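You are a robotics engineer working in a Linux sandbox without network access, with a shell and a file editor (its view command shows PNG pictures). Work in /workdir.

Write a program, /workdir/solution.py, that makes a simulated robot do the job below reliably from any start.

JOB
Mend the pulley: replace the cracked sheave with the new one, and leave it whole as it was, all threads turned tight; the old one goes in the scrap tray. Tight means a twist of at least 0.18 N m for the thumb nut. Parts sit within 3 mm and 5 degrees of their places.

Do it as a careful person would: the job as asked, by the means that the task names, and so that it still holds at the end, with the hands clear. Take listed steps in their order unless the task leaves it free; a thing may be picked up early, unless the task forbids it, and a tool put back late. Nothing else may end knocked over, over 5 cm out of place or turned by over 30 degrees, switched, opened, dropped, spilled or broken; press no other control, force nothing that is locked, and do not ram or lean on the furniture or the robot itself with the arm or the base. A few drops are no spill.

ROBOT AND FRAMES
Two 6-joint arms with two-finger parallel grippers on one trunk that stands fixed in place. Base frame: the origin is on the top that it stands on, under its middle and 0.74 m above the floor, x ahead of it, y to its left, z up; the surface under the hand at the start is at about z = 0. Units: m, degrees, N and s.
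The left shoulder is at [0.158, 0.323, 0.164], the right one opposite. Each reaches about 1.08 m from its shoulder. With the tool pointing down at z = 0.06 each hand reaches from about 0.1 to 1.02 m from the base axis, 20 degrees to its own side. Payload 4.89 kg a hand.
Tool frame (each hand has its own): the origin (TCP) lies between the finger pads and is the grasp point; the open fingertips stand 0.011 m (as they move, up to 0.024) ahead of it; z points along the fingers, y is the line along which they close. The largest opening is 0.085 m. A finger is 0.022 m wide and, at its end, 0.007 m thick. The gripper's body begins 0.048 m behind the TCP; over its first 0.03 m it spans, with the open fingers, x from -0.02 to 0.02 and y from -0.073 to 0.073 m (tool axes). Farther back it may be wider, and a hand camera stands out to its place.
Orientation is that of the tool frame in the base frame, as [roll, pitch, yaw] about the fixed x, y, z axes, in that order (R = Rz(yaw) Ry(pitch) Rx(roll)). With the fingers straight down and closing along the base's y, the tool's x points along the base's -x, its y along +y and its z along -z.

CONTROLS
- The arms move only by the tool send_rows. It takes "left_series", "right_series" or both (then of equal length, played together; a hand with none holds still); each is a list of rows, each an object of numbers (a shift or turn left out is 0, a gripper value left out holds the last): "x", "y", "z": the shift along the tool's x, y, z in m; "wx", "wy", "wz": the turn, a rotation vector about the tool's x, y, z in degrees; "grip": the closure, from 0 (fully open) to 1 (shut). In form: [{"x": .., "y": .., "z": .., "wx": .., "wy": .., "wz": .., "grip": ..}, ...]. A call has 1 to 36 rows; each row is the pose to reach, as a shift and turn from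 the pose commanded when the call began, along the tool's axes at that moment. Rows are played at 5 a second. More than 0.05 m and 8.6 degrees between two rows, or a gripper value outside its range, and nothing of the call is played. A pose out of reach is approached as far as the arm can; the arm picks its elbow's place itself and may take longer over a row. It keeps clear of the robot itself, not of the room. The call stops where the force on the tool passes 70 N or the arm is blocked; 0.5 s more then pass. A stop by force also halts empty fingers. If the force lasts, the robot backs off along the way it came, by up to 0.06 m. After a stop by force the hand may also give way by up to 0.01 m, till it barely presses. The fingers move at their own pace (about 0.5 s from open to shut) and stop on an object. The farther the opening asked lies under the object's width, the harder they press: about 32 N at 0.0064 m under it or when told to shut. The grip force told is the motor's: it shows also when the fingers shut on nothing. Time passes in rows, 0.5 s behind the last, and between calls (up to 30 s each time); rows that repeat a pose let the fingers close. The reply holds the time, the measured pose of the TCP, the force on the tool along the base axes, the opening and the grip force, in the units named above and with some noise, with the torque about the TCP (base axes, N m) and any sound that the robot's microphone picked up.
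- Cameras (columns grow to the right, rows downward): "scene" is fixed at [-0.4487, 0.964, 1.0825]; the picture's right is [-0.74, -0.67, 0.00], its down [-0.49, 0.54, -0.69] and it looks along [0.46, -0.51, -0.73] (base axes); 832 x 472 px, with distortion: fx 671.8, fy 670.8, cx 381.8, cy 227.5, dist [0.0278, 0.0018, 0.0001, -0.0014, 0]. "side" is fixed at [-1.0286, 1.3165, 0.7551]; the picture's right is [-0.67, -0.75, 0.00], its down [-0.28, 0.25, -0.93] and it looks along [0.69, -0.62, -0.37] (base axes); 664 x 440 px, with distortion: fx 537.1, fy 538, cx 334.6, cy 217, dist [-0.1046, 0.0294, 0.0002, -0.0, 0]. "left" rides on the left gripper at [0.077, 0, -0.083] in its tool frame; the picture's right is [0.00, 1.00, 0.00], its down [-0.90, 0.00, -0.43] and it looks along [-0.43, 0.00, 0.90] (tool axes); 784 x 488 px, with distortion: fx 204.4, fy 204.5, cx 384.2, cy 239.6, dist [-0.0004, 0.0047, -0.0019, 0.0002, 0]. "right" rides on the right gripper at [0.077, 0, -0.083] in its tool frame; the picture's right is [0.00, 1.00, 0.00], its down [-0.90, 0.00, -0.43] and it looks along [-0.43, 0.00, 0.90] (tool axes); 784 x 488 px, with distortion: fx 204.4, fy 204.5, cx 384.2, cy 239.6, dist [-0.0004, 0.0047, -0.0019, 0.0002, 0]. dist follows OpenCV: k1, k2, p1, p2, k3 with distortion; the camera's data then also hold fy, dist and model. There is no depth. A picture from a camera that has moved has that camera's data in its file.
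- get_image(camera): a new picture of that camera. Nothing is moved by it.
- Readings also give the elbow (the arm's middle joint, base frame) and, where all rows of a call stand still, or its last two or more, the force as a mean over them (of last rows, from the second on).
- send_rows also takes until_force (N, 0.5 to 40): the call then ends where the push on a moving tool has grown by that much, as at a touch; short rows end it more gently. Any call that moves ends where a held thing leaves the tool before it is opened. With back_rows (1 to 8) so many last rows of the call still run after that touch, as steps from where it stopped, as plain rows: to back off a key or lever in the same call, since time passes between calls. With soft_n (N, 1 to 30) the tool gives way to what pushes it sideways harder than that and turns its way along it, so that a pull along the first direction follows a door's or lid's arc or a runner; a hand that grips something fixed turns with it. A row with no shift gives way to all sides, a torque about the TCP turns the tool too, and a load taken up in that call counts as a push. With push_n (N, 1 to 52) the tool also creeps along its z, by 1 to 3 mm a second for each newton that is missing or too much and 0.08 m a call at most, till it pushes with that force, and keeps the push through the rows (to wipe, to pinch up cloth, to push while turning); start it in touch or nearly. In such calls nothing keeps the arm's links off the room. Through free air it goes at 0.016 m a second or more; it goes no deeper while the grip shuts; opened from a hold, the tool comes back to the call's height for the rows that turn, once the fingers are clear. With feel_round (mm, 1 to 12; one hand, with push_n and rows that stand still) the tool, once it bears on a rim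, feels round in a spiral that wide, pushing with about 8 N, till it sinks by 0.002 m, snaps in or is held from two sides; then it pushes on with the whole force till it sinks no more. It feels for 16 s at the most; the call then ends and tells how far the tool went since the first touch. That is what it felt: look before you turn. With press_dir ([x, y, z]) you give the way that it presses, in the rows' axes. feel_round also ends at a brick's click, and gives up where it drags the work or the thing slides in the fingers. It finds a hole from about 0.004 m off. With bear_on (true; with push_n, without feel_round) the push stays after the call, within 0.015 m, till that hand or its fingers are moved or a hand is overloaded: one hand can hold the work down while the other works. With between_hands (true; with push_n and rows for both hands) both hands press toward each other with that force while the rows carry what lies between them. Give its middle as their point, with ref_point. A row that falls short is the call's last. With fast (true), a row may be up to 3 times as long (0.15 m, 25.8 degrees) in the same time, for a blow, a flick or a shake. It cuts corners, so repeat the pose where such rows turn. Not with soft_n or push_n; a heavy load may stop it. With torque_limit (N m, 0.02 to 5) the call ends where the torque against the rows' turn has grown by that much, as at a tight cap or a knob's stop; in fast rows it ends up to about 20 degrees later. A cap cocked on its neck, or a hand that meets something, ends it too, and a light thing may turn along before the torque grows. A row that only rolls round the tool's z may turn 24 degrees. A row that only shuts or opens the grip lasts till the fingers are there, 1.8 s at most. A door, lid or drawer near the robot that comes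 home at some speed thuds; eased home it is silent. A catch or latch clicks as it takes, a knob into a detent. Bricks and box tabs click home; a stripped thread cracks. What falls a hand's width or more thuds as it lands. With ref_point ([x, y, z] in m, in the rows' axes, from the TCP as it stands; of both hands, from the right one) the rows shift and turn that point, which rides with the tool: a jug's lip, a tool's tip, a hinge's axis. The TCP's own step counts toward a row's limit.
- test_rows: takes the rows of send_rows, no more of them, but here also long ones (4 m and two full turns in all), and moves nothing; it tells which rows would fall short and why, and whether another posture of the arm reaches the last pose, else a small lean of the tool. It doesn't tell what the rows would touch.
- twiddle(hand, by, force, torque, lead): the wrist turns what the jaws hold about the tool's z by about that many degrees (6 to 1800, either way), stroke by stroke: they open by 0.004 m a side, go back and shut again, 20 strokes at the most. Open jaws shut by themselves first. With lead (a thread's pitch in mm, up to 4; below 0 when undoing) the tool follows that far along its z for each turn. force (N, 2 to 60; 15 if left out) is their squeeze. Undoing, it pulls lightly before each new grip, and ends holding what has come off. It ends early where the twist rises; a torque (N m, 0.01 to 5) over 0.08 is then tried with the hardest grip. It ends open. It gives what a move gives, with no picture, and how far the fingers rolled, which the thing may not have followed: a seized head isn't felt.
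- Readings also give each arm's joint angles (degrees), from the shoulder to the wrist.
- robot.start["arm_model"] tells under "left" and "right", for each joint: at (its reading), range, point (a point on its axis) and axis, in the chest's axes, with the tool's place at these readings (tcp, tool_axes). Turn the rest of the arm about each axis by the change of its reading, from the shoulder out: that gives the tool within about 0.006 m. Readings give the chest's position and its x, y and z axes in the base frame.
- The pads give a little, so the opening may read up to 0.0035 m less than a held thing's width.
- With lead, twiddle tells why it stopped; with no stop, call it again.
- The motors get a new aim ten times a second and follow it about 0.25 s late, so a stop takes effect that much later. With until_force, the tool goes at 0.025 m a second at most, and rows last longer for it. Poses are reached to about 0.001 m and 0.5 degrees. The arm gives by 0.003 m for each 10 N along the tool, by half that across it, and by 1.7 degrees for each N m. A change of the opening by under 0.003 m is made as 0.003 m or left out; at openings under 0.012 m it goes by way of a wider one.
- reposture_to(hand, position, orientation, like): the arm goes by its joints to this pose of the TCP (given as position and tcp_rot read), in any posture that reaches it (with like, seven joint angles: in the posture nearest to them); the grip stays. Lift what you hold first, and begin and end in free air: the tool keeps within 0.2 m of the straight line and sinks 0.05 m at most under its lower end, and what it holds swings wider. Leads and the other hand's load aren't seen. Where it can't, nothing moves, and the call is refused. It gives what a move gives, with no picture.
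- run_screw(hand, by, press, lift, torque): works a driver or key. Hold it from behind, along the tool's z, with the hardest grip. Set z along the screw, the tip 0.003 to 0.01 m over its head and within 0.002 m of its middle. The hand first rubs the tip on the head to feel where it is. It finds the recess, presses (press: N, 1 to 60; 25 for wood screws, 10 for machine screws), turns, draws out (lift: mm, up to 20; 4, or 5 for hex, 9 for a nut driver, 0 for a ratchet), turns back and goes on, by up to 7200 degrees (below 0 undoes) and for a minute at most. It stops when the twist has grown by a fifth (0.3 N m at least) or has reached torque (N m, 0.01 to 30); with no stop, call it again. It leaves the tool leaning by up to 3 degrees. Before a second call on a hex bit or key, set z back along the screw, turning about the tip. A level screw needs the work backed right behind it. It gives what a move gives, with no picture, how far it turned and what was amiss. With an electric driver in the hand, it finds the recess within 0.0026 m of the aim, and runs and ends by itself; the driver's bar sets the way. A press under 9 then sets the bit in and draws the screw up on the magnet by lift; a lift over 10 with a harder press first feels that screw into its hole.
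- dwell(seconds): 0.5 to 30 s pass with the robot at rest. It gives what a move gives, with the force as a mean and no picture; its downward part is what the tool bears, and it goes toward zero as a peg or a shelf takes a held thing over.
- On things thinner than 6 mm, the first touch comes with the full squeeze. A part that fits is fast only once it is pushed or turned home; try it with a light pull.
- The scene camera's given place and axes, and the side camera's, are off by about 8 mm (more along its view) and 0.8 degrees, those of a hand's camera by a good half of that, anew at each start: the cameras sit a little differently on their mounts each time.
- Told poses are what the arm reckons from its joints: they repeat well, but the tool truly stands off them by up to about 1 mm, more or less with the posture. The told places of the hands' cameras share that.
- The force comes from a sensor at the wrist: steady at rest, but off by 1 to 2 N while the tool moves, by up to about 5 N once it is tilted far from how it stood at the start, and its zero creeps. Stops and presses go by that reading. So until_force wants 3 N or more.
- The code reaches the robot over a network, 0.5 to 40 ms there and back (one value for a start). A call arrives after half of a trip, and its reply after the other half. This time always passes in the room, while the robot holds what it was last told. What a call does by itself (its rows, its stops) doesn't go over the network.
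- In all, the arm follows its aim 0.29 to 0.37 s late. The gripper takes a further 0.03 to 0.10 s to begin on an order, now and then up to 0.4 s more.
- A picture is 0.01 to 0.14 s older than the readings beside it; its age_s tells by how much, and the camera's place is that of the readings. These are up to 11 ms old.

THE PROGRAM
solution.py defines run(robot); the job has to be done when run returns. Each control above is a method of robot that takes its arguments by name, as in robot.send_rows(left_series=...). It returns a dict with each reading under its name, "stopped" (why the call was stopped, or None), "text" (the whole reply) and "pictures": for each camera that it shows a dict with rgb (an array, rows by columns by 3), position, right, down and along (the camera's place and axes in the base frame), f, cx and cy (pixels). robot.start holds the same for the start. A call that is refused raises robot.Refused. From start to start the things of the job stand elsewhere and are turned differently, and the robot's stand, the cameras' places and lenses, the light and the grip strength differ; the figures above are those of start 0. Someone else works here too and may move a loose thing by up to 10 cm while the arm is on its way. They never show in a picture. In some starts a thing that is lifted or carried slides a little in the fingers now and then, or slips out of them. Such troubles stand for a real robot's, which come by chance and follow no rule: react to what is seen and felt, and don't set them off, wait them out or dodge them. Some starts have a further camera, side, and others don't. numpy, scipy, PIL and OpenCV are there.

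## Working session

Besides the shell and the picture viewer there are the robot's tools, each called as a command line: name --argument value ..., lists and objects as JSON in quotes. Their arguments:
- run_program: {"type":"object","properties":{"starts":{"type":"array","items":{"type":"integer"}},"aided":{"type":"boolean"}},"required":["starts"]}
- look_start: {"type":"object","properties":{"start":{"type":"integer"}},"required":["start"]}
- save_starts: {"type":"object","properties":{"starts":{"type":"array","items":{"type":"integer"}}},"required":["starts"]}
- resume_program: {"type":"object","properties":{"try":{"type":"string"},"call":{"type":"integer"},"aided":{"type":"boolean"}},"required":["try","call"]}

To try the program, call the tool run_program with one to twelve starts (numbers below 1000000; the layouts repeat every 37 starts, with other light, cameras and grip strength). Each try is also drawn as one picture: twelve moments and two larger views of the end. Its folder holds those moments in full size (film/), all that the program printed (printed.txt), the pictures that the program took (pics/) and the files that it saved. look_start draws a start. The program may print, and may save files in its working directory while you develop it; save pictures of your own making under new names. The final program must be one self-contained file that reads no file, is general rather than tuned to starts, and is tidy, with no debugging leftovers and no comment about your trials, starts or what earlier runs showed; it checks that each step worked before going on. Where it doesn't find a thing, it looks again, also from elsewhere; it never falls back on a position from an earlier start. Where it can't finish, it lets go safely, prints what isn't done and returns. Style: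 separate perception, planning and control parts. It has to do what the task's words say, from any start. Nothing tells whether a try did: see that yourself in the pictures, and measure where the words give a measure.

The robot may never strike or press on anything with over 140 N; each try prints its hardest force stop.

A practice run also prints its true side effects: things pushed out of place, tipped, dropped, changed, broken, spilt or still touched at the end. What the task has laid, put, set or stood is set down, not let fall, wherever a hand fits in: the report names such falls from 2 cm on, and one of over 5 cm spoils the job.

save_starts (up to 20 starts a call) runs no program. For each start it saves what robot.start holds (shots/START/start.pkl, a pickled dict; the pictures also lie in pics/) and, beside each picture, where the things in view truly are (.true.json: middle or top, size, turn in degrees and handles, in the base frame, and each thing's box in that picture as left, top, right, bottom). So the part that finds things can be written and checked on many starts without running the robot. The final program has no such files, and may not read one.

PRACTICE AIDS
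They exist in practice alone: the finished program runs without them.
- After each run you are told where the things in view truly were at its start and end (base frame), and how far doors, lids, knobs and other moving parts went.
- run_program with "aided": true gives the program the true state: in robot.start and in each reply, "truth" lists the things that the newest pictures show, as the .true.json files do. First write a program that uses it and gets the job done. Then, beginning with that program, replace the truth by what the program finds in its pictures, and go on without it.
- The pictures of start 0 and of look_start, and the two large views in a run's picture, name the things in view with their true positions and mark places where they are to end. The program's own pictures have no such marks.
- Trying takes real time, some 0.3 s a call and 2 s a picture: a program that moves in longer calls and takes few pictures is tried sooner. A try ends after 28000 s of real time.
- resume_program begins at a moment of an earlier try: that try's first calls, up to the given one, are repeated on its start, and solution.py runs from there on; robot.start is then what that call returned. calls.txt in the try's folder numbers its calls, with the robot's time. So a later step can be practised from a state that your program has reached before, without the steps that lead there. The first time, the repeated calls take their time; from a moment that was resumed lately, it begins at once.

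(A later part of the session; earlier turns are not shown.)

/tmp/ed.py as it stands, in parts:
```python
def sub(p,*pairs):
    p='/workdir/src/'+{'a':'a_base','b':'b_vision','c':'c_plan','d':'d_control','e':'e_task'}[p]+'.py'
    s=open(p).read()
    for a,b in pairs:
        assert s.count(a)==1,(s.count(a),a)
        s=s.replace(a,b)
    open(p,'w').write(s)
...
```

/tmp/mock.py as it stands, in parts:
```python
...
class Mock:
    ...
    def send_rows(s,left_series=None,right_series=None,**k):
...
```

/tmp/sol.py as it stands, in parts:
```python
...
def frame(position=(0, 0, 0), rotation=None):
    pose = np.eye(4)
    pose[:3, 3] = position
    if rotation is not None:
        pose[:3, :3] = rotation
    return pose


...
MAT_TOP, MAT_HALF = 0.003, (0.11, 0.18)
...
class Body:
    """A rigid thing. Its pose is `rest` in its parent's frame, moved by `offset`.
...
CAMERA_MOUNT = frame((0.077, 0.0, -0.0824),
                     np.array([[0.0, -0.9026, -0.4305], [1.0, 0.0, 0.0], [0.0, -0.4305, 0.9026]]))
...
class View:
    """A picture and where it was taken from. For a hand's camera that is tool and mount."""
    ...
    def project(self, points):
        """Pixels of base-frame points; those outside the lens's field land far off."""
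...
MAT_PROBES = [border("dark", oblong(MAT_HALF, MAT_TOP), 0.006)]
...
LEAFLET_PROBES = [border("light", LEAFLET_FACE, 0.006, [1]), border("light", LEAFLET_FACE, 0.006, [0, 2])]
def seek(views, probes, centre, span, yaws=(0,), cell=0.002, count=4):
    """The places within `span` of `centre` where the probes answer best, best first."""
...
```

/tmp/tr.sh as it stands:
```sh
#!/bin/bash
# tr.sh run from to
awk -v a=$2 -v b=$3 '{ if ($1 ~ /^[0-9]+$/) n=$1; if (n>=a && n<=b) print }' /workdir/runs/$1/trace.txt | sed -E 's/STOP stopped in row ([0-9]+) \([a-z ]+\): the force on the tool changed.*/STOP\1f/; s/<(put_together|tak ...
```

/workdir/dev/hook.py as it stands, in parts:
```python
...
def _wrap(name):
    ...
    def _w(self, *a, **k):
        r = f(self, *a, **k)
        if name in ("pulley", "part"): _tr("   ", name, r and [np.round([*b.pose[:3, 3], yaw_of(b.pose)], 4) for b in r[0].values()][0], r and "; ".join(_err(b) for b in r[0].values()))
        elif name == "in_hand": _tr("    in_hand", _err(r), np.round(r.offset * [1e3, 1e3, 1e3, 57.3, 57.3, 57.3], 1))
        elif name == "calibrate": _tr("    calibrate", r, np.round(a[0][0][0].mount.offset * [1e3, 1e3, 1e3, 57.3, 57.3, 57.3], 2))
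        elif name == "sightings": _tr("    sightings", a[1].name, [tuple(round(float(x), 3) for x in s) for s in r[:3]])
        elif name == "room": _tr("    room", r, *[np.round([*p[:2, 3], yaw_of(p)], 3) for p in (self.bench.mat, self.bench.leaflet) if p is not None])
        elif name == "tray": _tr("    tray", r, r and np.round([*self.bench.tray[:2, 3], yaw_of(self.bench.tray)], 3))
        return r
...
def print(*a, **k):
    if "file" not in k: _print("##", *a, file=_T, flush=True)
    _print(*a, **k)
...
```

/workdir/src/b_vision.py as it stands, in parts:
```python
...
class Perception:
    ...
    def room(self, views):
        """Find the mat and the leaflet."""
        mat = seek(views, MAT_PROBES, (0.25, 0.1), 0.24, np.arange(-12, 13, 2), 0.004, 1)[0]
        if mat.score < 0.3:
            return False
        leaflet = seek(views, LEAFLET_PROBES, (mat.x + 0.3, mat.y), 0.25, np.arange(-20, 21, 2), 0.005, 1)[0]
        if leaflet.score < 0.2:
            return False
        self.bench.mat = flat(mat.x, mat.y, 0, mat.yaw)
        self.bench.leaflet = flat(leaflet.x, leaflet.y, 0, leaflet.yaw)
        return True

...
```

```bash
cd /workdir; cat > solution.py <<'E'
import numpy as np
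def yaw(robot):
    r = robot.get_image(camera="scene"); t = r["truth"]; t = t["things"] if isinstance(t, dict) else t
    return [(x["name"][:5], x["yaw"], x["centre"][2]) for x in t if x["name"] in ("pulley shell", "thumb nut")]
def stroke(robot, deg, n):
    r = robot.send_rows(right_series=[dict(wz=deg*(i+1)/n, z=0.001*deg/360*(i+1)/n) for i in range(n)])
    return r["right_joint angles"][6], r["right_ft_torque"][2], r["right_contact_force"]
def run(robot):
    print(robot.start.keys(), yaw(robot))
    for k in range(4):
        print(stroke(robot, -23, 1), yaw(robot))
    print(stroke(robot, -228, 10), yaw(robot))
    for k in range(6):
        robot.send_rows(right_series=[dict(grip=1-0.036/0.085)])
        robot.send_rows(right_series=[dict(wz=320*(i+1)/14) for i in range(14)])
        print("back", yaw(robot))
        robot.send_rows(right_series=[dict(grip=1)])
        print(stroke(robot, -320, 14), yaw(robot))
E
```

```text
(no output)
```

resume_program --try "010_start2" --call 72 --aided true

```text
start 2: the program ran to its end; ended at 189 s after 47 calls; force stops 0; side effects: ab nut0 is still touched; picture: runs/012_start2/film.png
truly, at the start (base frame, m): pulley shell middle [0.259, 0.11, 0.037], turned -108.0 degrees; sheave middle [0.079, 0.196, 0.007], turned 67.0 degrees; middle plate middle [0.253, 0.09, 0.039], turned -108.0 degrees; outer cheek middle [0.253, 0.09, 0.055], turned -108.0 degrees; thumb nut middle [0.267, 0.134, 0.066], turned -108.0 degrees; thumb nut middle [0.239, 0.046, 0.066], turned -108.0 degrees; cracked sheave middle [0.253, 0.09, 0.019], turned -108.0 degrees; scrap top [0.267, -0.14, 0.004], turned -90.0 degrees; leaflet middle [0.534, 0.131, 0.133], turned -91.0 degrees; scrap tray middle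 [0.267, -0.14, 0.015], turned -90.0 degrees
truly, at the end (base frame, m): pulley shell middle [0.279, 0.111, 0.037], turned -60.0 degrees; sheave middle [0.079, 0.196, 0.007], turned 67.0 degrees; middle plate middle [0.29, 0.093, 0.039], turned -60.0 degrees; sheave middle [0.289, 0.093, 0.043], turned -60.0 degrees; outer cheek middle [0.29, 0.093, 0.056], turned -60.0 degrees; thumb nut middle [0.267, 0.134, 0.072], turned -28.0 degrees; thumb nut middle [0.343, 0.082, 0.01], turned -84.0 degrees; cracked sheave middle [0.29, 0.094, 0.019], turned -60.0 degrees; scrap top [0.267, -0.14, 0.004], turned -90.0 degrees; leaflet middle [0.534, 0.131, 0.133], turned -91.0 degrees; scrap tray middle [0.267, -0.14, 0.015], turned -90.0 degrees
dict_keys(['stopped', 'text', 'time_s', 'left_position', 'left_tcp_rot', 'left_contact_force', 'left_mean force', 'left_ft_torque', 'left_opening', 'left_grip_force', 'left_joint angles', 'left_elbow', 'right_position', 'right_tcp_rot', 'right_contact_force', 'right_mean force', 'right_ft_torque', 'right_opening', 'right_grip_force', 'right_joint angles', 'right_elbow', "right joints allow a turn about the tool's z of", 'chest position', 'chest axes', 'truth', 'pictures', 'arm_model']) [('pulle', -108.0, 0.037), ('thumb', -108.0, 0.066), ('thumb', -76.0, 0.01)]
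(137.3, -0.06, [0.1, 0.6, -0.2]) [('pulle', -108.0, 0.037), ('thumb', -85.0, 0.067), ('thumb', -76.0, 0.01)]
(114.0, -0.04, [-0.1, -0.2, 0.4]) [('pulle', -108.0, 0.037), ('thumb', -62.0, 0.067), ('thumb', -76.0, 0.01)]
(91.0, -0.03, [-0.7, 0.7, 0.2]) [('pulle', -108.0, 0.037), ('thumb', -39.0, 0.067), ('thumb', -76.0, 0.01)]
(67.9, -0.04, [-1.4, -0.5, 0.0]) [('pulle', -92.0, 0.037), ('thumb', -16.0, 0.067), ('thumb', -76.0, 0.01)]
(-160.3, -0.06, [0.2, -0.5, -0.4]) [('pulle', -61.0, 0.037), ('thumb', -148.0, 0.067), ('thumb', -86.0, 0.01)]
back [('pulle', -62.0, 0.037), ('thumb', -148.0, 0.067), ('thumb', -86.0, 0.01)]
(-160.3, -0.05, [-0.4, -1.7, 0.3]) [('pulle', -61.0, 0.037), ('thumb', 172.0, 0.068), ('thumb', -85.0, 0.01)]
back [('pulle', -61.0, 0.037), ('thumb', 172.0, 0.068), ('thumb', -85.0, 0.01)]
(-160.0, -0.04, [-0.6, -1.3, 0.5]) [('pulle', -61.0, 0.037), ('thumb', 132.0, 0.069), ('thumb', -85.0, 0.01)]
back [('pulle', -61.0, 0.037), ('thumb', 132.0, 0.069), ('thumb', -85.0, 0.01)]
(-160.1, -0.03, [-1.4, -0.3, -0.3]) [('pulle', -60.0, 0.037), ('thumb', 92.0, 0.07), ('thumb', -85.0, 0.01)]
back [('pulle', -60.0, 0.037), ('thumb', 92.0, 0.07), ('thumb', -85.0, 0.01)]
(-160.3, -0.02, [-1.7, 0.8, -0.2]) [('pulle', -60.0, 0.037), ('thumb', 52.0, 0.071), ('thumb', -84.0, 0.01)]
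back [('pulle', -60.0, 0.037), ('thumb', 52.0, 0.071), ('thumb', -84.0, 0.01)]
(-160.2, -0.03, [0.0, -0.8, 0.2]) [('pulle', -60.0, 0.037), ('thumb', 12.0, 0.072), ('thumb', -84.0, 0.01)]
back [('pulle', -60.0, 0.037), ('thumb', 12.0, 0.072), ('thumb', -84.0, 0.01)]
(-159.9, -0.02, [-0.3, 0.8, -0.1]) [('pulle', -60.0, 0.037), ('thumb', -28.0, 0.072), ('thumb', -84.0, 0.01)]
```

```bash
cd /workdir; cat > solution.py <<'E'
import numpy as np
def yaw(robot):
    r = robot.get_image(camera="scene"); t = r["truth"]; t = t["things"] if isinstance(t, dict) else t
    return [(x["name"][:5], x["yaw"], x["centre"][2]) for x in t if x["name"] in ("pulley shell", "thumb nut")][:2]
def stroke(robot, deg, n, press=0.0018):
    r = robot.send_rows(right_series=[dict(z=press)] + [dict(wz=deg*(i+1)/n, z=press + 0.001*deg/360*(i+1)/n) for i in range(n)])
    a = r["right_joint angles"][6], r["right_ft_torque"][2], r["right_contact_force"], r["right_position"][2]
    r = robot.send_rows(right_series=[dict(z=-press)])
    return a, r["right_contact_force"][2], r["right_position"][2]
def run(robot):
    print(stroke(robot, -320, 14), yaw(robot))
    for k in range(6):
        robot.send_rows(right_series=[dict(grip=1-0.036/0.085)])
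        robot.send_rows(right_series=[dict(wz=320*(i+1)/14) for i in range(14)])
        robot.send_rows(right_series=[dict(grip=1)])
        print(stroke(robot, -320, 14), yaw(robot))
    r = robot.send_rows(right_series=[dict(z=-0.002)]*4); print(r["right_mean force"])
    r = robot.send_rows(right_series=[dict(z=-0.02)]*2); print(yaw(robot))
E
```

```text
(no output)
```

resume_program --try "010_start2" --call 72 --aided true

```text
start 2: the program ran to its end; ended at 193 s after 42 calls; force stops 0; side effects: ab nut0 is still touched; picture: runs/013_start2/film.png
truly, at the start (base frame, m): pulley shell middle [0.259, 0.11, 0.037], turned -108.0 degrees; sheave middle [0.079, 0.196, 0.007], turned 67.0 degrees; middle plate middle [0.253, 0.09, 0.039], turned -108.0 degrees; outer cheek middle [0.253, 0.09, 0.055], turned -108.0 degrees; thumb nut middle [0.267, 0.134, 0.066], turned -108.0 degrees; thumb nut middle [0.239, 0.046, 0.066], turned -108.0 degrees; cracked sheave middle [0.253, 0.09, 0.019], turned -108.0 degrees; scrap top [0.267, -0.14, 0.004], turned -90.0 degrees; leaflet middle [0.534, 0.131, 0.133], turned -91.0 degrees; scrap tray middle [0.267, -0.14, 0.015], turned -90.0 degrees
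truly, at the end (base frame, m): pulley shell middle [0.259, 0.109, 0.037], turned -107.0 degrees; sheave middle [0.079, 0.196, 0.007], turned 67.0 degrees; middle plate middle [0.253, 0.089, 0.039], turned -107.0 degrees; outer cheek middle [0.253, 0.089, 0.056], turned -107.0 degrees; thumb nut middle [0.267, 0.134, 0.095], turned -29.0 degrees; thumb nut middle [0.323, 0.072, 0.01], turned -76.0 degrees; scrap top [0.267, -0.14, 0.004], turned -90.0 degrees; leaflet middle [0.534, 0.131, 0.133], turned -91.0 degrees; scrap tray middle [0.267, -0.14, 0.015], turned -90.0 degrees
((-160.4, -0.04, [-2.7, -1.0, 3.6], 0.0865), 0.7, 0.0864) [('pulle', -108.0, 0.037), ('thumb', -148.0, 0.067)]
((-159.8, -0.03, [-1.6, -1.8, 5.2], 0.0876), 0.1, 0.0876) [('pulle', -108.0, 0.037), ('thumb', 172.0, 0.068)]
((-160.1, -0.04, [-1.1, -1.0, 3.5], 0.0882), 0.9, 0.0883) [('pulle', -108.0, 0.037), ('thumb', 132.0, 0.069)]
((-159.8, -0.03, [-2.0, -2.0, 5.6], 0.0894), 0.7, 0.0894) [('pulle', -108.0, 0.037), ('thumb', 92.0, 0.07)]
((-159.7, -0.05, [-3.2, -1.0, 6.3], 0.0905), 1.3, 0.0907) [('pulle', -107.0, 0.037), ('thumb', 52.0, 0.071)]
((-160.2, -0.05, [-1.0, -0.2, 4.3], 0.0911), 0.6, 0.0913) [('pulle', -108.0, 0.037), ('thumb', 12.0, 0.072)]
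((-160.1, -0.02, [-1.2, -0.1, 2.8], 0.0915), 0.6, 0.0917) [('pulle', -107.0, 0.037), ('thumb', -29.0, 0.073)]
[-0.58, 0.48, -0.29]
[('pulle', -107.0, 0.037), ('thumb', -29.0, 0.095)]
```

```bash
cd /workdir; /tmp/tr.sh 010_start10 283 352 175 | sed -E 's/<(reach_for|take|survey)//g'
```

```text
283 r go<slide<fit_in 2 t470 [0.3211,0.0764,0.101] q7 -65.9 F [0.8,0.2,0.7] Tz 0.03 op 0.0259  
284 r settle<fit_in 2 t472 [0.321,0.0764,0.1008] q7 -66.4 F [0.6,0.0,0.2] Tz 0.04 op 0.0259  
285 r settle<fit_in 2 t473 [0.3211,0.0763,0.1007] q7 -66.1 F [-0.3,-0.5,0.7] Tz 0.03 op 0.0259  
286 r settle<fit_in 2 t474 [0.321,0.0764,0.1006] q7 -65.9 F [-0.2,0.0,0.1] Tz 0.02 op 0.0259  
287 r lower<fit_in 10 t476 [0.3212,0.0759,0.0962] q7 -65.9 F [-1.0,0.2,0.6] Tz 0.03 op 0.0259 STOP7f
288 r go<slide<rise<fit_in 1 t477 [0.3217,0.0764,0.1009] q7 -65.9 F [0.5,0.1,0.5] Tz 0.02 op 0.0259  
289 r go<slide<fit_in 1 t478 [0.3201,0.0776,0.1008] q7 -65.7 F [0.2,0.2,-0.1] Tz 0.0 op 0.0259  
290 r settle<fit_in 2 t479 [0.3208,0.0771,0.1008] q7 -66.3 F [0.2,-0.2,-0.1] Tz 0.02 op 0.0259  
291 r settle<fit_in 2 t480 [0.3202,0.0776,0.1005] q7 -65.7 F [0.2,0.4,-0.4] Tz 0.03 op 0.0259  
292 r settle<fit_in 2 t481 [0.3202,0.0776,0.1002] q7 -65.7 F [-0.1,0.3,-0.3] Tz 0.02 op 0.0259  
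293 r lower<fit_in 10 t482 [0.3204,0.078,0.0974] q7 -65.7 F [-0.2,0.4,1.1] Tz 0.03 op 0.0259 STOP5f
294 r go<slide<rise<fit_in 1 t483 [0.3202,0.0779,0.1002] q7 -65.7 F [0.2,0.0,0.4] Tz 0.01 op 0.0259  
295 r go<slide<fit_in 1 t484 [0.3224,0.0752,0.1012] q7 -66.3 F [0.2,0.0,-0.5] Tz 0.0 op 0.0259  
296 r settle<fit_in 2 t485 [0.3223,0.0753,0.1011] q7 -66.5 F [-0.8,0.5,0.5] Tz 0.02 op 0.0259  
297 r settle<fit_in 2 t486 [0.3223,0.0752,0.101] q7 -66.1 F [-0.5,0.8,-0.5] Tz 0.01 op 0.0259  
298 r settle<fit_in 2 t487 [0.3215,0.0743,0.1008] q7 -66.0 F [-0.3,0.9,-0.6] Tz 0.0 op 0.0259  
299 r lower<fit_in 10 t489 [0.3213,0.0748,0.0963] q7 -66.0 F [-0.4,0.2,1.0] Tz 0.03 op 0.0259 STOP7f
300 r go<slide<rise<fit_in 1 t490 [0.3215,0.0747,0.101] q7 -66.0 F [0.0,0.3,0.2] Tz 0.01 op 0.0259  
301 r go<slide<fit_in 1 t491 [0.3202,0.0756,0.1007] q7 -65.9 F [0.2,0.8,0.3] Tz 0.02 op 0.0259  
302 r settle<fit_in 2 t492 [0.3204,0.0757,0.1005] q7 -66.1 F [0.8,0.5,0.0] Tz 0.01 op 0.0259  
303 r settle<fit_in 2 t493 [0.3202,0.0756,0.1004] q7 -66.4 F [0.4,0.5,0.2] Tz 0.01 op 0.0259  
304 r settle<fit_in 2 t494 [0.3196,0.0748,0.1005] q7 -65.9 F [0.6,0.3,0.4] Tz 0.02 op 0.0259  
305 r lower<fit_in 10 t497 [0.3206,0.0754,0.0926] q7 -66.0 F [0.1,-0.1,1.1] Tz 0.03 op 0.0255 STOP10f
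306 r open_to<fit_in 1 t498 [0.3202,0.0753,0.0929] q7 -65.9 F [0.09,0.15,-0.67] Tz 0.02 op 0.0444  
307 r go<slide<rise<fit_in 2 t499 [0.3202,0.0752,0.1209] q7 -65.9 F [0.3,0.3,0.3] Tz 0.0 op 0.0444  
308 r go<travel<hover 3 t500 [0.3209,0.0763,0.1186] q7 -81.4 F [-0.1,0.2,0.0] Tz 0.02 op 0.0444  
309 PIC right look<see_part<run_down
    pulley [  0.3077   0.1195   0.0024 117.5273] shell 1.00/31 e(0.2 0.6 -0.0 -0.5); middl 1.00/8 e(-0.1 0.6 -0.6 -0.3); sheav 0.00/0 e(0.8 0.4 -0.6); cheek 1.00/90 e(0.9 0.5 
310 r go<travel<hover 2 t502 [0.3289,0.0783,0.1185] q7 -69.6 F [0.2,-0.2,0.3] Tz 0.01 op 0.0444  
311 PIC right look<see_part<run_down
    pulley [  0.308    0.1197   0.0026 117.4779] shell 0.78/45 e(0.5 0.9 0.1 -0.5); middl 0.83/6 e(0.0 0.8 -0.4 -0.4); sheav 0.00/0 e(1.0 0.6 -0.4); cheek 1.00/75 e(1.1 0.7 -0
312 r go<slide<come_down<run_down 1 t503 [0.3289,0.0783,0.1185] q7 -69.6 F [0.2,-0.5,0.3] Tz 0.01 op 0.0444  
313 r settle<come_down<run_down 2 t504 [0.3297,0.079,0.1187] q7 -69.6 F [-0.3,0.0,0.4] Tz 0.02 op 0.0444  
314 r settle<come_down<run_down 2 t505 [0.3287,0.0786,0.1194] q7 -69.2 F [-0.4,0.4,0.1] Tz 0.01 op 0.0444  
315 r settle<come_down<run_down 2 t506 [0.3291,0.0795,0.1195] q7 -69.2 F [0.0,0.3,0.5] Tz 0.01 op 0.0444  
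316 r lower<come_down<run_down 8 t508 [0.3289,0.0792,0.0905] q7 -69.2 F [0.5,-0.5,0.7] Tz 0.02 op 0.0444  
317 r roll_to<run_down 4 t510 [0.329,0.0793,0.0904] q7 -160.5 F [0.2,0.0,0.2] Tz 0.01 op 0.0444  
318 r shut_on<grasp<run_down 1 t512 [0.3291,0.0791,0.0906] q7 -160.6 F [0.17,0.03,0.6] Tz 0.03 op 0.0255  
319 r roll_to<run_down 14 t515 [0.33,0.0789,0.0897] q7 159.9 F [0.9,-0.5,0.4] Tz 0.05 op 0.0255  
320 r open_to<run_down 1 t516 [0.3291,0.0795,0.0897] q7 160.1 F [0.41,0.41,0.17] Tz 0.03 op 0.0364  
321 r roll_to<run_down 14 t520 [0.329,0.0796,0.0894] q7 -159.9 F [0.2,-0.1,0.8] Tz 0.02 op 0.0364  
322 r shut_on<grasp<run_down 1 t521 [0.3294,0.0793,0.0897] q7 -159.9 F [0.82,-0.67,0.68] Tz 0.01 op 0.0259  
323 r roll_to<run_down 14 t524 [0.3296,0.0789,0.0888] q7 160.1 F [0.1,-0.2,0.4] Tz 0.04 op 0.0259  
324 r open_to<run_down 1 t525 [0.3296,0.079,0.0888] q7 160.0 F [0.03,-0.09,0.44] Tz 0.02 op 0.0364  
325 r roll_to<run_down 14 t529 [0.3296,0.0792,0.0886] q7 -159.8 F [-0.1,0.3,0.1] Tz 0.02 op 0.0364  
326 r shut_on<grasp<run_down 1 t530 [0.3298,0.0789,0.0887] q7 -159.8 F [-0.14,-0.75,0.65] Tz 0.01 op 0.0252  
327 r roll_to<run_down 14 t533 [0.3298,0.079,0.0878] q7 160.1 F [0.6,0.2,0.3] Tz 0.04 op 0.0252  
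328 r open_to<run_down 1 t534 [0.3299,0.079,0.0878] q7 160.1 F [0.7,0.32,0.16] Tz 0.02 op 0.036  
329 r roll_to<run_down 14 t538 [0.3297,0.0789,0.0877] q7 -160.3 F [-0.3,0.8,0.6] Tz 0.02 op 0.036  
330 r shut_on<grasp<run_down 1 t539 [0.3299,0.0788,0.0878] q7 -160.3 F [0.59,-0.33,0.88] Tz 0.01 op 0.0255  
331 r roll_to<run_down 14 t542 [0.329,0.079,0.087] q7 160.5 F [-0.8,0.6,0.5] Tz 0.05 op 0.0255  
332 r open_to<run_down 1 t544 [0.329,0.079,0.087] q7 160.5 F [-0.14,0.27,0.16] Tz 0.03 op 0.0364  
333 r roll_to<run_down 14 t547 [0.3291,0.0792,0.0869] q7 -160.4 F [0.1,0.3,-0.5] Tz 0.01 op 0.0364  
334 r shut_on<grasp<run_down 1 t548 [0.3292,0.0791,0.0869] q7 -160.4 F [0.53,-0.22,0.0] Tz 0.02 op 0.0259  
335 r roll_to<run_down 14 t552 [0.3299,0.079,0.0861] q7 159.9 F [1.0,0.1,0.7] Tz 0.05 op 0.0259  
336 r open_to<run_down 1 t553 [0.3299,0.079,0.086] q7 159.9 F [0.43,0.4,0.64] Tz 0.03 op 0.0364  
337 r roll_to<run_down 14 t556 [0.3299,0.0792,0.0857] q7 -159.9 F [0.1,0.5,0.6] Tz 0.02 op 0.0364  
338 r shut_on<grasp<run_down 1 t557 [0.33,0.079,0.0859] q7 -159.9 F [0.57,-0.52,0.51] Tz 0.01 op 0.0252  
339 r roll_to<run_down 8 t560 [0.3296,0.079,0.0856] q7 10.5 F [-0.5,0.3,0.5] Tz 0.05 op 0.0252  
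340 r open_to<run_down 1 t561 [0.3296,0.079,0.0856] q7 10.5 F [-0.09,0.38,0.29] Tz 0.02 op 0.036  
341 r roll_to<run_down 8 t563 [0.3296,0.0789,0.0853] q7 -160.0 F [0.1,0.4,0.7] Tz 0.03 op 0.036  
342 r shut_on<grasp<run_down 1 t564 [0.3295,0.0788,0.0855] q7 -160.0 F [-0.31,-0.51,1.36] Tz 0.03 op 0.0255  
343 r roll_to<run_down 32 t575 [0.329,0.0791,0.0849] q7 120.1 F [-0.2,0.1,-0.3] Tz 0.05 op 0.0255  
344 r wait<is_anchored<run_down 3 t576 [0.329,0.0791,0.0849] q7 120.1 F [-0.17,0.12,-0.18] Tz 0.03 op 0.0255  
345 r is_anchored<run_down 4 t578 [0.3293,0.0793,0.086] q7 120.2 F [-0.32,0.32,-3.22] Tz 0.03 op 0.0255  
346 r is_anchored<run_down 1 t578 [0.3294,0.0789,0.0851] q7 120.0 F [0.4,-2.8,0.7] Tz 0.04 op 0.0255  
347 r open_to<run_down 1 t580 [0.3295,0.079,0.085] q7 120.0 F [0.29,-0.36,0.03] Tz 0.02 op 0.0364  
348 r go<slide<rise<run_down 3 t581 [0.3291,0.0784,0.1182] q7 120.0 F [0.0,0.3,-0.2] Tz 0.0 op 0.0364  
349 r go<travel<hover 12 t584 [0.3601,0.157,0.1041] q7 33.1 F [-0.4,0.1,0.3] Tz 0.01 op 0.0444  
350 r go<travel<hover 1 t585 [0.3599,0.1566,0.0747] q7 32.9 F [0.5,-0.6,0.4] Tz 0.03 op 0.0444  
351 PIC right look<see_part
    sightings second thumb nut [(0.632,0.362,0.156,-162.2),(0.508,0.358,0.044,-162.2),(0.486,0.332,0.042,-162.2)]
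    part None None
352 r go<travel<view_of<inspect 1 t587 [0.3867,0.1633,0.0956] q7 34.3 F [-0.4,-0.3,0.4] Tz 0.01 op 0.0851  
```

```bash
cd /workdir; /tmp/tr.sh 010_start2 166 282 250 | sed -E 's/<(reach_for|take|survey|put_together)//g; s/Tz.*op/op/' | grep -vE "settle|open_to|travel|slide<rise|sightings" 
```

```text
168 PIC right look<see_part
    part [ 0.079   0.196  -0.0001 87.6977] sheav 0.91/150 e(0.0 -0.0 -0.1)
169 r go<slide<come_down 1 t300 [0.0783,0.1955,0.068] q7 33.0 F [-0.5,1.1,-0.8] op 0.07  
173 r lower<come_down 12 t306 [0.0791,0.1956,0.022] q7 33.1 F [-0.5,0.3,-0.1] op 0.07  
174 r shut_on<grasp 1 t308 [0.0791,0.1957,0.0222] q7 33.1 F [-0.53,0.52,-0.25] op 0.0516  
177 PIC right look<line_up<fit_in
    in_hand sheav 0.62/152 e(-1.1 -0.2 -0.3) [ 0.5  0.3 -0.3 -0.1 -3.3  0. ]
    pulley [  0.2799   0.0896   0.0019 106.2157] shell 0.72/138 e(0.1 0.3 -0.6 0.2)
179 r go<slide<fit_in 4 t315 [0.2797,0.091,0.0841] q7 -52.1 F [0.0,0.9,-0.2] op 0.0516  
183 r lower<fit_in 23 t320 [0.2789,0.0903,0.0796] q7 -51.7 F [-0.5,1.0,-0.3] op 0.0516 STOP7f
185 r go<slide<fit_in 1 t322 [0.278,0.0916,0.0839] q7 -52.0 F [-0.5,0.6,-0.7] op 0.0516  
189 r lower<fit_in 22 t327 [0.2784,0.0905,0.0783] q7 -52.1 F [-0.7,0.8,-0.1] op 0.0516 STOP7f
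191 r go<slide<fit_in 1 t329 [0.2803,0.0899,0.0845] q7 -51.9 F [-0.4,0.3,-0.5] op 0.0516  
195 r lower<fit_in 23 t334 [0.2797,0.0896,0.08] q7 -52.3 F [-0.4,1.1,0.4] op 0.0516 STOP7f
197 r go<slide<fit_in 1 t336 [0.279,0.0887,0.0847] q7 -51.8 F [-0.6,0.7,-0.8] op 0.0516  
201 r lower<fit_in 22 t343 [0.2781,0.0886,0.0356] q7 -52.2 F [-0.5,0.8,0.9] op 0.0516 STOP20f
205 PIC right look<see_part
    part [ 0.2036  0.2646  0.0024 90.0048] middl 0.96/239 e(-0.4 0.6 -0.6 0.0)
206 r go<slide<come_down 1 t349 [0.2041,0.2645,0.0688] q7 -22.9 F [-0.9,1.0,0.0] op 0.0748  
210 r lower<come_down 12 t355 [0.203,0.2649,0.0242] q7 -22.8 F [-0.3,1.0,0.8] op 0.0748  
211 r shut_on<grasp 1 t357 [0.2031,0.2649,0.0245] q7 -22.8 F [-0.27,0.48,1.2] op 0.056  
214 PIC right look<line_up<fit_in
    in_hand middl 0.81/202 e(0.3 0.3 -0.1 0.1) [-0.6  0.  -1.  -0.1 -0.1 -0.1]
    pulley [  0.2792   0.0887   0.0021 105.9022] shell 0.87/95 e(0.6 0.4 -0.4 -0.1); sheav 1.00/109 e(-0.4 0.3 -0.9)
216 r go<slide<fit_in 2 t363 [0.2792,0.0891,0.0962] q7 -53.5 F [-0.2,1.1,-0.3] op 0.056  
220 r lower<fit_in 22 t368 [0.2792,0.0893,0.0899] q7 -53.3 F [-0.6,1.2,-0.3] op 0.056 STOP9f
222 r go<slide<fit_in 1 t370 [0.2792,0.0902,0.0962] q7 -53.3 F [-0.5,1.2,-0.8] op 0.056  
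226 r lower<fit_in 22 t375 [0.2786,0.0906,0.0916] q7 -52.7 F [-0.3,-0.2,0.9] op 0.056 STOP7f
228 r go<slide<fit_in 1 t377 [0.2791,0.0885,0.0962] q7 -53.3 F [-0.5,0.7,-0.5] op 0.056  
232 r lower<fit_in 22 t382 [0.2792,0.0897,0.0894] q7 -53.2 F [-0.4,1.1,-0.5] op 0.056 STOP9f
234 r go<slide<fit_in 1 t384 [0.2788,0.0883,0.097] q7 -53.4 F [-1.1,1.0,-0.3] op 0.056  
238 r lower<fit_in 22 t392 [0.2786,0.0894,0.0491] q7 -53.2 F [0.1,0.7,0.6] op 0.056 STOP22f
243 PIC right look<see_part
    part [ 0.2045  0.0248  0.003  75.6978] sheav 0.90/153 e(0.5 -0.2 0.0)
244 r go<slide<come_down 1 t398 [0.2041,0.0243,0.0702] q7 -20.4 F [-0.4,1.1,-0.2] op 0.0704  
248 r lower<come_down 12 t404 [0.2049,0.0246,0.0252] q7 -20.2 F [-0.8,0.9,0.4] op 0.0704  
249 r shut_on<grasp 1 t406 [0.2048,0.0247,0.0254] q7 -20.3 F [-0.66,1.23,0.64] op 0.052  
252 PIC right look<line_up<fit_in
    in_hand sheav 0.61/153 e(0.7 -1.4 1.1 tilt1) [-1.1  0.1  0.4  0.  -0.8 -0. ]
    pulley [  0.2793   0.088    0.0026 105.6895] shell 0.88/105 e(0.8 -0.2 0.1 -0.3); middl 1.00/125 e(-0.6 -0.0 -0.4 -0.2); sheav 0.00/0 e(0.3 0.0 -0.4)
254 r go<slide<fit_in 4 t412 [0.2792,0.0895,0.0845] q7 -52.6 F [-0.9,1.1,-0.6] op 0.052  
255 r lower<fit_in 17 t414 [0.2793,0.0891,0.0803] q7 -52.7 F [-0.3,0.9,-0.8] op 0.052 STOP7f
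257 r go<slide<fit_in 1 t416 [0.2787,0.0911,0.0839] q7 -52.5 F [-1.0,1.4,-0.2] op 0.052  
261 r lower<fit_in 17 t420 [0.2783,0.0914,0.0824] q7 -52.5 F [-0.8,0.5,0.0] op 0.052 STOP4f
263 r go<slide<fit_in 1 t422 [0.2793,0.0877,0.0841] q7 -52.8 F [-0.4,1.2,0.0] op 0.052  
267 r lower<fit_in 16 t428 [0.2795,0.088,0.0585] q7 -52.8 F [-0.6,0.9,0.1] op 0.052 STOP15f
271 PIC right look<see_part
    part [  0.2999   0.2644   0.0027 105.886 ] cheek 0.94/236 e(-0.1 0.4 -0.3 -0.1)
272 r go<slide<come_down 1 t433 [0.3006,0.2645,0.0684] q7 -45.7 F [-1.1,0.6,-0.1] op 0.074  
276 r lower<come_down 12 t440 [0.3001,0.2646,0.0241] q7 -46.1 F [-0.7,0.8,0.3] op 0.074  
277 r shut_on<grasp 1 t441 [0.3,0.2642,0.0238] q7 -46.2 F [-0.59,0.4,0.9] op 0.056  
280 PIC right look<line_up<fit_in
    in_hand cheek 0.81/195 e(-0.2 0.5 -0.2 -0.5) [-0.1  0.2 -0.4 -0.  -0.3 -0.2]
    pulley [  0.2788   0.0893   0.0025 106.0842] shell 0.75/65 e(0.1 1.0 -0.0 0.1); middl 1.00/84 e(-0.3 1.3 -0.5 -0.1); sheav 0.99/129 e(0.3 0.7 -0.6); sheav 0.00/0 e(-0.2 1.3 -0.5)
282 r go<slide<fit_in 2 t447 [0.2792,0.0895,0.0959] q7 -53.4 F [-0.6,0.6,-0.2] op 0.056  
```

```bash
cd /workdir; cat > solution.py <<'E'
import numpy as np
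def tr(robot):
    r = robot.get_image(camera="scene"); t = r["truth"]; t = t["things"] if isinstance(t, dict) else t
    return [(x["name"][:5], x["yaw"], x["centre"]) for x in t if x["name"] in ("pulley shell",)]
def run(robot):
    print(tr(robot), robot.start["right_position"])
    for k in range(9):
        r = robot.send_rows(right_series=[dict(z=0.001)]*4)
        print(r["right_position"], r["right_mean force"], r["right_ft_torque"], r["stopped"])
        if r["right_mean force"][2] > 22: break
    print(tr(robot))
E
```

```text
(no output)
```

resume_program --try "010_start2" --call 183 --aided true

```text
start 2: the program ran to its end; ended at 333 s after 11 calls; force stops 0; side effects: ab sheave0 is still touched; picture: runs/014_start2/film.png
truly, at the start (base frame, m): pulley shell middle [0.259, 0.11, 0.037], turned -108.0 degrees; sheave middle [0.079, 0.196, 0.007], turned 67.0 degrees; middle plate middle [0.253, 0.09, 0.039], turned -108.0 degrees; outer cheek middle [0.253, 0.09, 0.055], turned -108.0 degrees; thumb nut middle [0.267, 0.134, 0.066], turned -108.0 degrees; thumb nut middle [0.239, 0.046, 0.066], turned -108.0 degrees; cracked sheave middle [0.253, 0.09, 0.019], turned -108.0 degrees; scrap top [0.267, -0.14, 0.004], turned -90.0 degrees; leaflet middle [0.534, 0.131, 0.133], turned -91.0 degrees; scrap tray middle [0.267, -0.14, 0.015], turned -90.0 degrees
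truly, at the end (base frame, m): pulley shell middle [0.274, 0.11, 0.037], turned -74.0 degrees; sheave middle [0.28, 0.09, 0.055], turned 130.0 degrees; middle plate middle [0.204, 0.264, 0.015], turned -90.0 degrees; sheave middle [0.204, 0.025, 0.01], turned -104.0 degrees; outer cheek middle [0.3, 0.264, 0.008], turned -74.0 degrees; thumb nut middle [0.181, 0.096, 0.01], turned -47.0 degrees; thumb nut middle [0.327, 0.073, 0.01], turned -77.0 degrees; cracked sheave middle [0.268, -0.141, 0.011], turned -179.0 degrees; scrap top [0.267, -0.14, 0.004], turned -90.0 degrees; scrap tray middle [0.267, -0.14, 0.015], turned -90.0 degrees; leaflet middle [0.534, 0.131, 0.133], turned -91.0 degrees
[('pulle', -74.0, [0.274, 0.109, 0.037])] [0.2788, 0.0902, 0.0796]
[0.2789, 0.0903, 0.0785] [0.23, 0.84, -0.44] [-0.14, 0.06, -0.03] None
[0.2788, 0.0901, 0.0774] [0.44, 1.31, -0.74] [-0.21, 0.08, -0.03] None
[0.2786, 0.0903, 0.0763] [0.37, 1.08, -0.34] [-0.17, 0.04, -0.03] None
[0.2788, 0.0901, 0.075] [0.1, 1.13, -0.09] [-0.21, 0.05, -0.02] None
[0.2788, 0.0901, 0.075] [0.11, 1.22, -0.07] [-0.21, 0.04, -0.02] None
[0.2788, 0.0902, 0.074] [0.09, 0.59, -0.49] [-0.11, 0.01, -0.01] None
[0.2789, 0.0907, 0.0729] [-0.65, 0.34, -0.21] [-0.09, -0.07, -0.03] None
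[0.279, 0.0907, 0.0715] [-1.11, 0.47, -0.32] [-0.09, -0.16, -0.01] None
[0.2794, 0.0907, 0.0703] [-1.24, 0.49, -0.09] [-0.04, -0.1, -0.01] None
[('pulle', -74.0, [0.274, 0.11, 0.037])]
```

resume_program --try "010_start2" --call 226 --aided true

```text
start 2: the program ran to its end; ended at 388 s after 11 calls; force stops 0; side effects: ab middle is still touched; picture: runs/015_start2/film.png
truly, at the start (base frame, m): pulley shell middle [0.259, 0.11, 0.037], turned -108.0 degrees; sheave middle [0.079, 0.196, 0.007], turned 67.0 degrees; middle plate middle [0.253, 0.09, 0.039], turned -108.0 degrees; outer cheek middle [0.253, 0.09, 0.055], turned -108.0 degrees; thumb nut middle [0.267, 0.134, 0.066], turned -108.0 degrees; thumb nut middle [0.239, 0.046, 0.066], turned -108.0 degrees; cracked sheave middle [0.253, 0.09, 0.019], turned -108.0 degrees; scrap top [0.267, -0.14, 0.004], turned -90.0 degrees; leaflet middle [0.534, 0.131, 0.133], turned -91.0 degrees; scrap tray middle [0.267, -0.14, 0.015], turned -90.0 degrees
truly, at the end (base frame, m): pulley shell middle [0.273, 0.108, 0.037], turned -74.0 degrees; sheave middle [0.279, 0.088, 0.019], turned 131.0 degrees; middle plate middle [0.279, 0.089, 0.073], turned -74.0 degrees; sheave middle [0.204, 0.025, 0.01], turned -104.0 degrees; outer cheek middle [0.3, 0.264, 0.008], turned -74.0 degrees; thumb nut middle [0.181, 0.096, 0.01], turned -47.0 degrees; thumb nut middle [0.327, 0.073, 0.01], turned -77.0 degrees; cracked sheave middle [0.268, -0.141, 0.011], turned -179.0 degrees; scrap top [0.267, -0.14, 0.004], turned -90.0 degrees; scrap tray middle [0.267, -0.14, 0.015], turned -90.0 degrees; leaflet middle [0.534, 0.131, 0.133], turned -91.0 degrees
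[('pulle', -74.0, [0.273, 0.108, 0.037])] [0.2786, 0.0906, 0.0915]
[0.2786, 0.0905, 0.0912] [-0.42, -0.4, 2.62] [-0.01, -0.07, -0.01] None
[0.2787, 0.0902, 0.091] [-0.34, -0.51, 3.15] [-0.03, -0.05, -0.02] None
[0.2785, 0.0902, 0.0886] [-0.43, -0.3, -0.12] [-0.08, -0.07, -0.02] None
[0.2787, 0.09, 0.0874] [-0.36, 0.31, -0.53] [-0.09, -0.04, 0.01] None
[0.2787, 0.09, 0.0863] [-0.42, 0.54, -0.25] [-0.12, -0.05, -0.01] None
[0.2787, 0.0902, 0.0852] [-0.57, 1.17, -0.29] [-0.24, -0.05, 0.0] None
[0.2787, 0.0902, 0.0852] [-0.63, 1.49, -0.31] [-0.26, -0.07, -0.01] None
[0.2786, 0.09, 0.0838] [-0.7, 0.88, -0.17] [-0.17, -0.1, 0.0] None
[0.2786, 0.0901, 0.0827] [-0.23, 0.92, -0.12] [-0.18, -0.06, 0.0] None
[('pulle', -74.0, [0.273, 0.108, 0.037])]
```

resume_program --try "010_start10" --call 293 --aided true

```text
start 10: the program ran to its end; ended at 496 s after 11 calls; force stops 0; side effects: ab nut1 is still touched; picture: runs/016_start10/film.png
truly, at the start (base frame, m): pulley shell middle [0.293, 0.138, 0.037], turned -74.0 degrees; sheave middle [0.337, 0.423, 0.007], turned 122.0 degrees; middle plate middle [0.299, 0.118, 0.039], turned -74.0 degrees; sheave middle [0.299, 0.118, 0.043], turned -74.0 degrees; outer cheek middle [0.299, 0.118, 0.055], turned -74.0 degrees; thumb nut middle [0.286, 0.162, 0.066], turned -74.0 degrees; thumb nut middle [0.312, 0.074, 0.066], turned -74.0 degrees; cracked sheave middle [0.299, 0.118, 0.019], turned -74.0 degrees; scrap top [0.317, -0.14, 0.004], turned -90.0 degrees; leaflet middle [0.57, 0.08, 0.133], turned -93.0 degrees; scrap tray middle [0.317, -0.14, 0.015], turned -90.0 degrees
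truly, at the end (base frame, m): pulley shell middle [0.293, 0.139, 0.037], turned -67.0 degrees; sheave middle [0.302, 0.12, 0.019], turned -160.0 degrees; middle plate middle [0.302, 0.119, 0.039], turned -67.0 degrees; sheave middle [0.302, 0.119, 0.043], turned -81.0 degrees; outer cheek middle [0.302, 0.119, 0.056], turned -66.0 degrees; thumb nut middle [0.36, 0.155, 0.01], turned -9.0 degrees; thumb nut middle [0.32, 0.077, 0.072], turned -78.0 degrees; cracked sheave middle [0.317, -0.142, 0.011], turned -179.0 degrees; scrap tray middle [0.317, -0.14, 0.015], turned -90.0 degrees; leaflet middle [0.57, 0.08, 0.133], turned -93.0 degrees
[('pulle', -66.0, [0.293, 0.137, 0.037])] [0.3204, 0.0778, 0.0973]
[0.3204, 0.0779, 0.0972] [-0.35, 0.09, 3.32] [-0.09, -0.02, 0.04] None
[0.3205, 0.078, 0.0972] [-0.69, -0.34, 5.72] [-0.12, 0.01, 0.03] None
[0.3206, 0.0782, 0.0972] [-0.99, -0.69, 8.12] [-0.12, -0.04, 0.04] None
[0.3206, 0.0781, 0.0971] [-0.15, 0.65, 9.95] [-0.09, -0.02, 0.03] None
[0.3206, 0.0781, 0.0971] [-0.33, 0.44, 12.11] [-0.1, -0.02, 0.03] None
[0.3206, 0.0782, 0.0968] [-0.53, 0.42, 13.93] [-0.07, -0.05, 0.03] None
[0.3206, 0.0783, 0.0968] [-0.65, 0.24, 14.72] [-0.13, 0.0, 0.04] None
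[0.3205, 0.0773, 0.0903] [-0.31, -0.51, 10.56] [0.01, -0.04, 0.05] None
[0.3205, 0.0774, 0.0903] [-0.8, -1.63, 6.03] [0.01, 0.02, 0.05] None
[('pulle', -67.0, [0.293, 0.139, 0.037])]
```

```bash
cd /tmp; cat /tmp/ed.py; cat > /tmp/lg.py <<'E'
import pickle,sys,cv2,numpy as np
sys.path.insert(0,'/tmp')
from sol import *
np.set_printoptions(precision=4,suppress=True,linewidth=200)
def load(run): return pickle.load(open(f'/workdir/runs/{run}/log.pkl','rb'))
def pic(L,i):
    c,p=next(iter(L[i][1]['pictures'].items())); return c,{**p,'rgb':cv2.imdecode(p['rgb'],1)}
def view(L,i,mount=(0,)*6):
    c,p=pic(L,i); r=L[i][1]
    if c in('scene','side'): return View(p)
    m=Body("camera", CAMERA_MOUNT, (0.004, 0.004, 0.004, 0.5, 0.5, 0.5)); m.offset=np.array(mount)/[1e3,1e3,1e3,57.3,57.3,57.3]
    j=i
    while c+'_position' not in L[j][1]: j-=1
    r=L[j][1]
    return View(p,frame(r[c+'_position'],Rotation.from_euler('xyz',r[c+'_tcp_rot'],degrees=True).as_matrix()),m,r[c+'_opening'])
def truth(L,i):
    t=L[i][1]['truth']; return t['things'] if isinstance(t,dict) else t
def save(img,name): cv2.imwrite(f'/tmp/v/{name}.png',np.uint8(np.clip(img,0,255))[...,::-1])
E
python3 - <<'E'
from lg import *
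ims=[]
for run in ('010_start10','010_start2','010_start5'):
    L=load(run); i=next(i for i,(n,_) in enumerate(L) if n=='get_image'); v=view(L,i)
    ims.append(cv2.resize(v.image,None,fx=.7,fy=.7,interpolation=cv2.INTER_AREA))
    mat=seek([v], MAT_PROBES, (0.25, 0.1), 0.24, np.arange(-12, 13, 2), 0.004, 1)[0]; print(mat)
    print([tuple(np.round(s,3)) for s in seek([v], LEAFLET_PROBES, (mat.x + 0.3, mat.y), 0.25, np.arange(-20, 21, 2), 0.005, 3)], [(t['centre'],t['yaw']) for t in truth(L,i) if t['name']=='leaflet'])
save(np.hstack(ims),'a')
lay=pickle.load(open('/tmp/lay.pkl','rb')); print(type(lay), lay[0] if not isinstance(lay,dict) else next(iter(lay.items())))
E
```

```text
def sub(p,*pairs):
    p='/workdir/src/'+{'a':'a_base','b':'b_vision','c':'c_plan','d':'d_control','e':'e_task'}[p]+'.py'
    s=open(p).read()
    for a,b in pairs:
        assert s.count(a)==1,(s.count(a),a)
        s=s.replace(a,b)
    open(p,'w').write(s)
def between(p,start,end,new):
    p='/workdir/src/'+{'a':'a_base','b':'b_vision','c':'c_plan','d':'d_control','e':'e_task'}[p]+'.py'
    s=open(p).read(); assert s.count(start)==1,(s.count(start),start)
    i=s.index(start); j=len(s) if end is None else s.index(end,i+1)
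    open(p,'w').write(s[:i]+new+s[j:])
Sighting(score=0.655308187007904, x=np.float64(0.314), y=np.float64(0.14800000000000002), yaw=np.int64(-2))
[(np.float64(0.513), np.float64(0.419), np.float64(0.153), np.float64(0.0)), (np.float64(0.479), np.float64(0.414), np.float64(0.193), np.float64(0.0)), (np.float64(0.465), np.float64(0.414), np.float64(0.133), np.float64(0.0))] [([0.57, 0.08, 0.133], -93.0)]
Sighting(score=0.633194088935852, x=np.float64(0.27), y=np.float64(0.16), yaw=np.int64(0))
[(np.float64(0.517), np.float64(0.375), np.float64(0.15), np.float64(0.0)), (np.float64(0.474), np.float64(0.375), np.float64(0.1), np.float64(0.0)), (np.float64(0.465), np.float64(0.445), np.float64(0.13), np.float64(0.0))] [([0.534, 0.131, 0.133], -91.0)]
Sighting(score=0.6938440799713135, x=np.float64(0.318), y=np.float64(0.136), yaw=np.int64(0))
[(np.float64(0.575), np.float64(0.468), np.float64(0.206), np.float64(6.0)), (np.float64(0.539), np.float64(0.428), np.float64(0.221), np.float64(0.0)), (np.float64(0.493), np.float64(0.463), np.float64(0.226), np.float64(6.0))] [([0.552, 0.222, 0.133], -85.0)]
<class 'dict'> (0, {'pulley': (0.132, 0.142, 125.0), 'leaflet': (0.396, 0.212, 1.0, 0.193), 'tray': (0.117, -0.14, 0.0), 'spare': [-0.051, 0.469], 'L': [-45.4, -9.8, 0.0, 99.5, 89.6, 89.9, -45.3], 'R': [40.1, 6.6, 0.0, 86.0, 92.7, 90.0, 40.2], 'cams': {'scene': array([-0.4487,  0.964 ,  1.0825]), 'side': array([-1.0286,  1.3165,  0.7551])}})
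```

View /tmp/v/a.png

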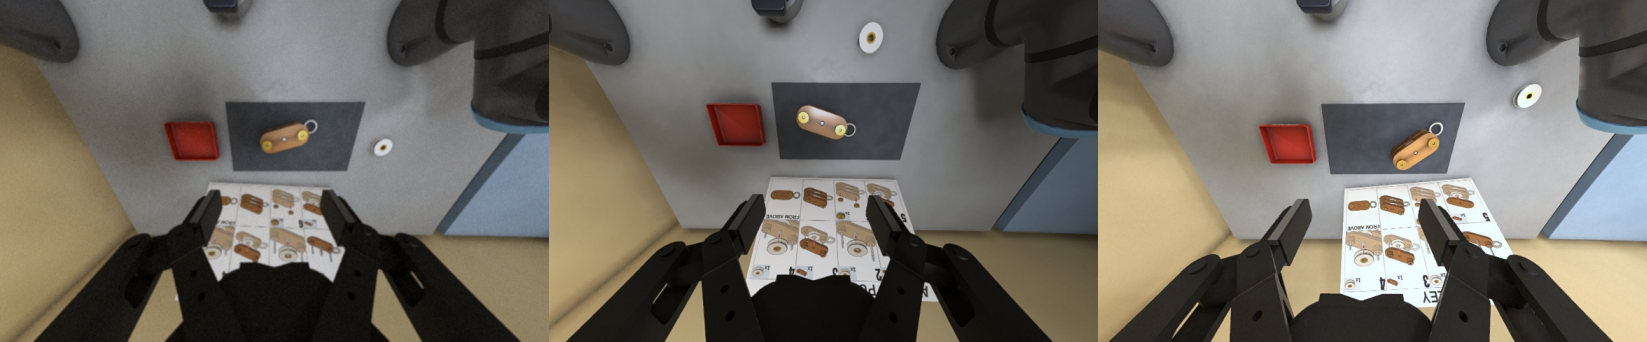

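```bash
cd /tmp; python3 - <<'E'
from lg import *
lay=pickle.load(open('/tmp/lay.pkl','rb'))
a=np.array([(l['leaflet'][0]-l['tray'][0],l['leaflet'][1]-l['tray'][1]-.28,l['leaflet'][2],l['tray'][0],l['tray'][1]) for l in lay.values()]); print(a.min(0),a.max(0))
from ed import *
sub('b',('''        leaflet = seek(views, LEAFLET_PROBES, (mat.x + 0.3, mat.y), 0.25, np.arange(-20, 21, 2), 0.005, 1)[0]
''','''        beyond = (mat.x + MAT_HALF[0] + 0.15, mat.y)
        leaflet = seek(views, LEAFLET_PROBES, beyond, 0.13, np.arange(-12, 13, 2), 0.005, 1)[0]
'''))
for run in ('010_start10','010_start2','010_start5'):
    L=load(run); i=next(i for i,(n,_) in enumerate(L) if n=='get_image'); v=view(L,i)
    mat=seek([v], MAT_PROBES, (0.25, 0.1), 0.24, np.arange(-12, 13, 2), 0.004, 1)[0]
    print([np.round(s,3) for s in seek([v], LEAFLET_PROBES, (mat.x + 0.26, mat.y), 0.13, np.arange(-12, 13, 2), 0.005, 2)], [(t['centre'],t['yaw']) for t in truth(L,i) if t['name']=='leaflet'])
L=load('010_start10'); v=view(L,351); 
print([l for l in open('/workdir/runs/010_start10/trace.txt') if 'calibrate ' in l and 'PIC' not in l and ' r ' not in l])
ims=[]
for i in (351,353,355):
    if L[i][0]=='get_image':
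        v=view(L,i); t=[t for t in truth(L,i) if t['name']=='thumb nut' and t['centre'][2]<.03][0]; x,y=v.project(np.array(t['centre'])).astype(int)
        ims.append(cv2.resize(v.image[y-50:y+50,x-50:x+50],None,fx=4,fy=4,interpolation=cv2.INTER_CUBIC))
save(np.hstack(ims),'a')
E
/tmp/tr.sh 010_start10 351 362 150
```

```text
351 PIC right look<see_part<reach_for<take
    sightings second thumb nut [(0.632,0.362,0.156,-162.2),(0.508,0.358,0.044,-162.2),(0.486,0.332,0.042,-162.2)]
    part None None
352 r go<travel<view_of<inspect 1 t587 [0.3867,0.1633,0.0956] q7 34.3 F [-0.4,-0.3,0.4] Tz 0.01 op 0.0851  
353 PIC right look<view_of<inspect<find_part
    sightings second thumb nut [(0.866,0.36,0.156,-162.2),(0.54,0.338,0.044,-162.2),(0.477,0.356,0.06,-162.2)]
    part [   0.36      0.1559    0.0031 -162.2042] nut 1.00/56 e(-0.0 0.9 0.1)
354 r go<travel<hover<reach_for 1 t588 [0.36,0.1557,0.0743] q7 32.7 F [0.1,-0.3,0.5] Tz 0.02 op 0.0437  
355 PIC right look<see_part<reach_for<take
    sightings second thumb nut [(0.621,0.36,0.156,-162.204),(0.511,0.356,0.044,-162.204),(0.482,0.33,0.048,-162.204)]
    part None None
356 r go<travel<view_of<inspect 1 t590 [0.3865,0.1626,0.0963] q7 34.3 F [-0.3,0.8,-0.1] Tz 0.01 op 0.0851  
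357 PIC right look<view_of<inspect<find_part
    sightings second thumb nut [(0.873,0.36,0.156,-162.204),(0.508,0.338,0.046,-162.204),(0.478,0.354,0.062,-162.204)]
    part [   0.36      0.1559    0.0031 -162.2058] nut 1.00/56 e(-0.0 0.9 0.1)
358 r go<travel<hover<reach_for 1 t592 [0.3602,0.1563,0.0742] q7 32.9 F [0.1,0.0,0.3] Tz 0.03 op 0.0437  
359 PIC right look<see_part<reach_for<take
    sightings second thumb nut [(0.622,0.362,0.156,-162.206),(0.52,0.356,0.044,-162.206),(0.52,0.332,0.042,-162.206)]
    part [   0.3595    0.1558    0.0032 -162.2057] nut 0.56/61 e(-0.5 0.8 0.2)
360 r go<slide<come_down<take 1 t593 [0.3598,0.1556,0.074] q7 32.9 F [0.1,0.0,0.8] Tz 0.03 op 0.0437  
361 r settle<come_down<take 2 t594 [0.3598,0.1556,0.074] q7 32.9 F [0.2,0.2,0.7] Tz 0.02 op 0.0437  
362 r settle<come_down<take 2 t595 [0.3588,0.1563,0.0741] q7 33.0 F [0.4,-0.1,0.4] Tz 0.03 op 0.0437  Traceback (most recent call last):
  File "<stdin>", line 3, in <module>
TypeError: 'NoneType' object is not subscriptable
```

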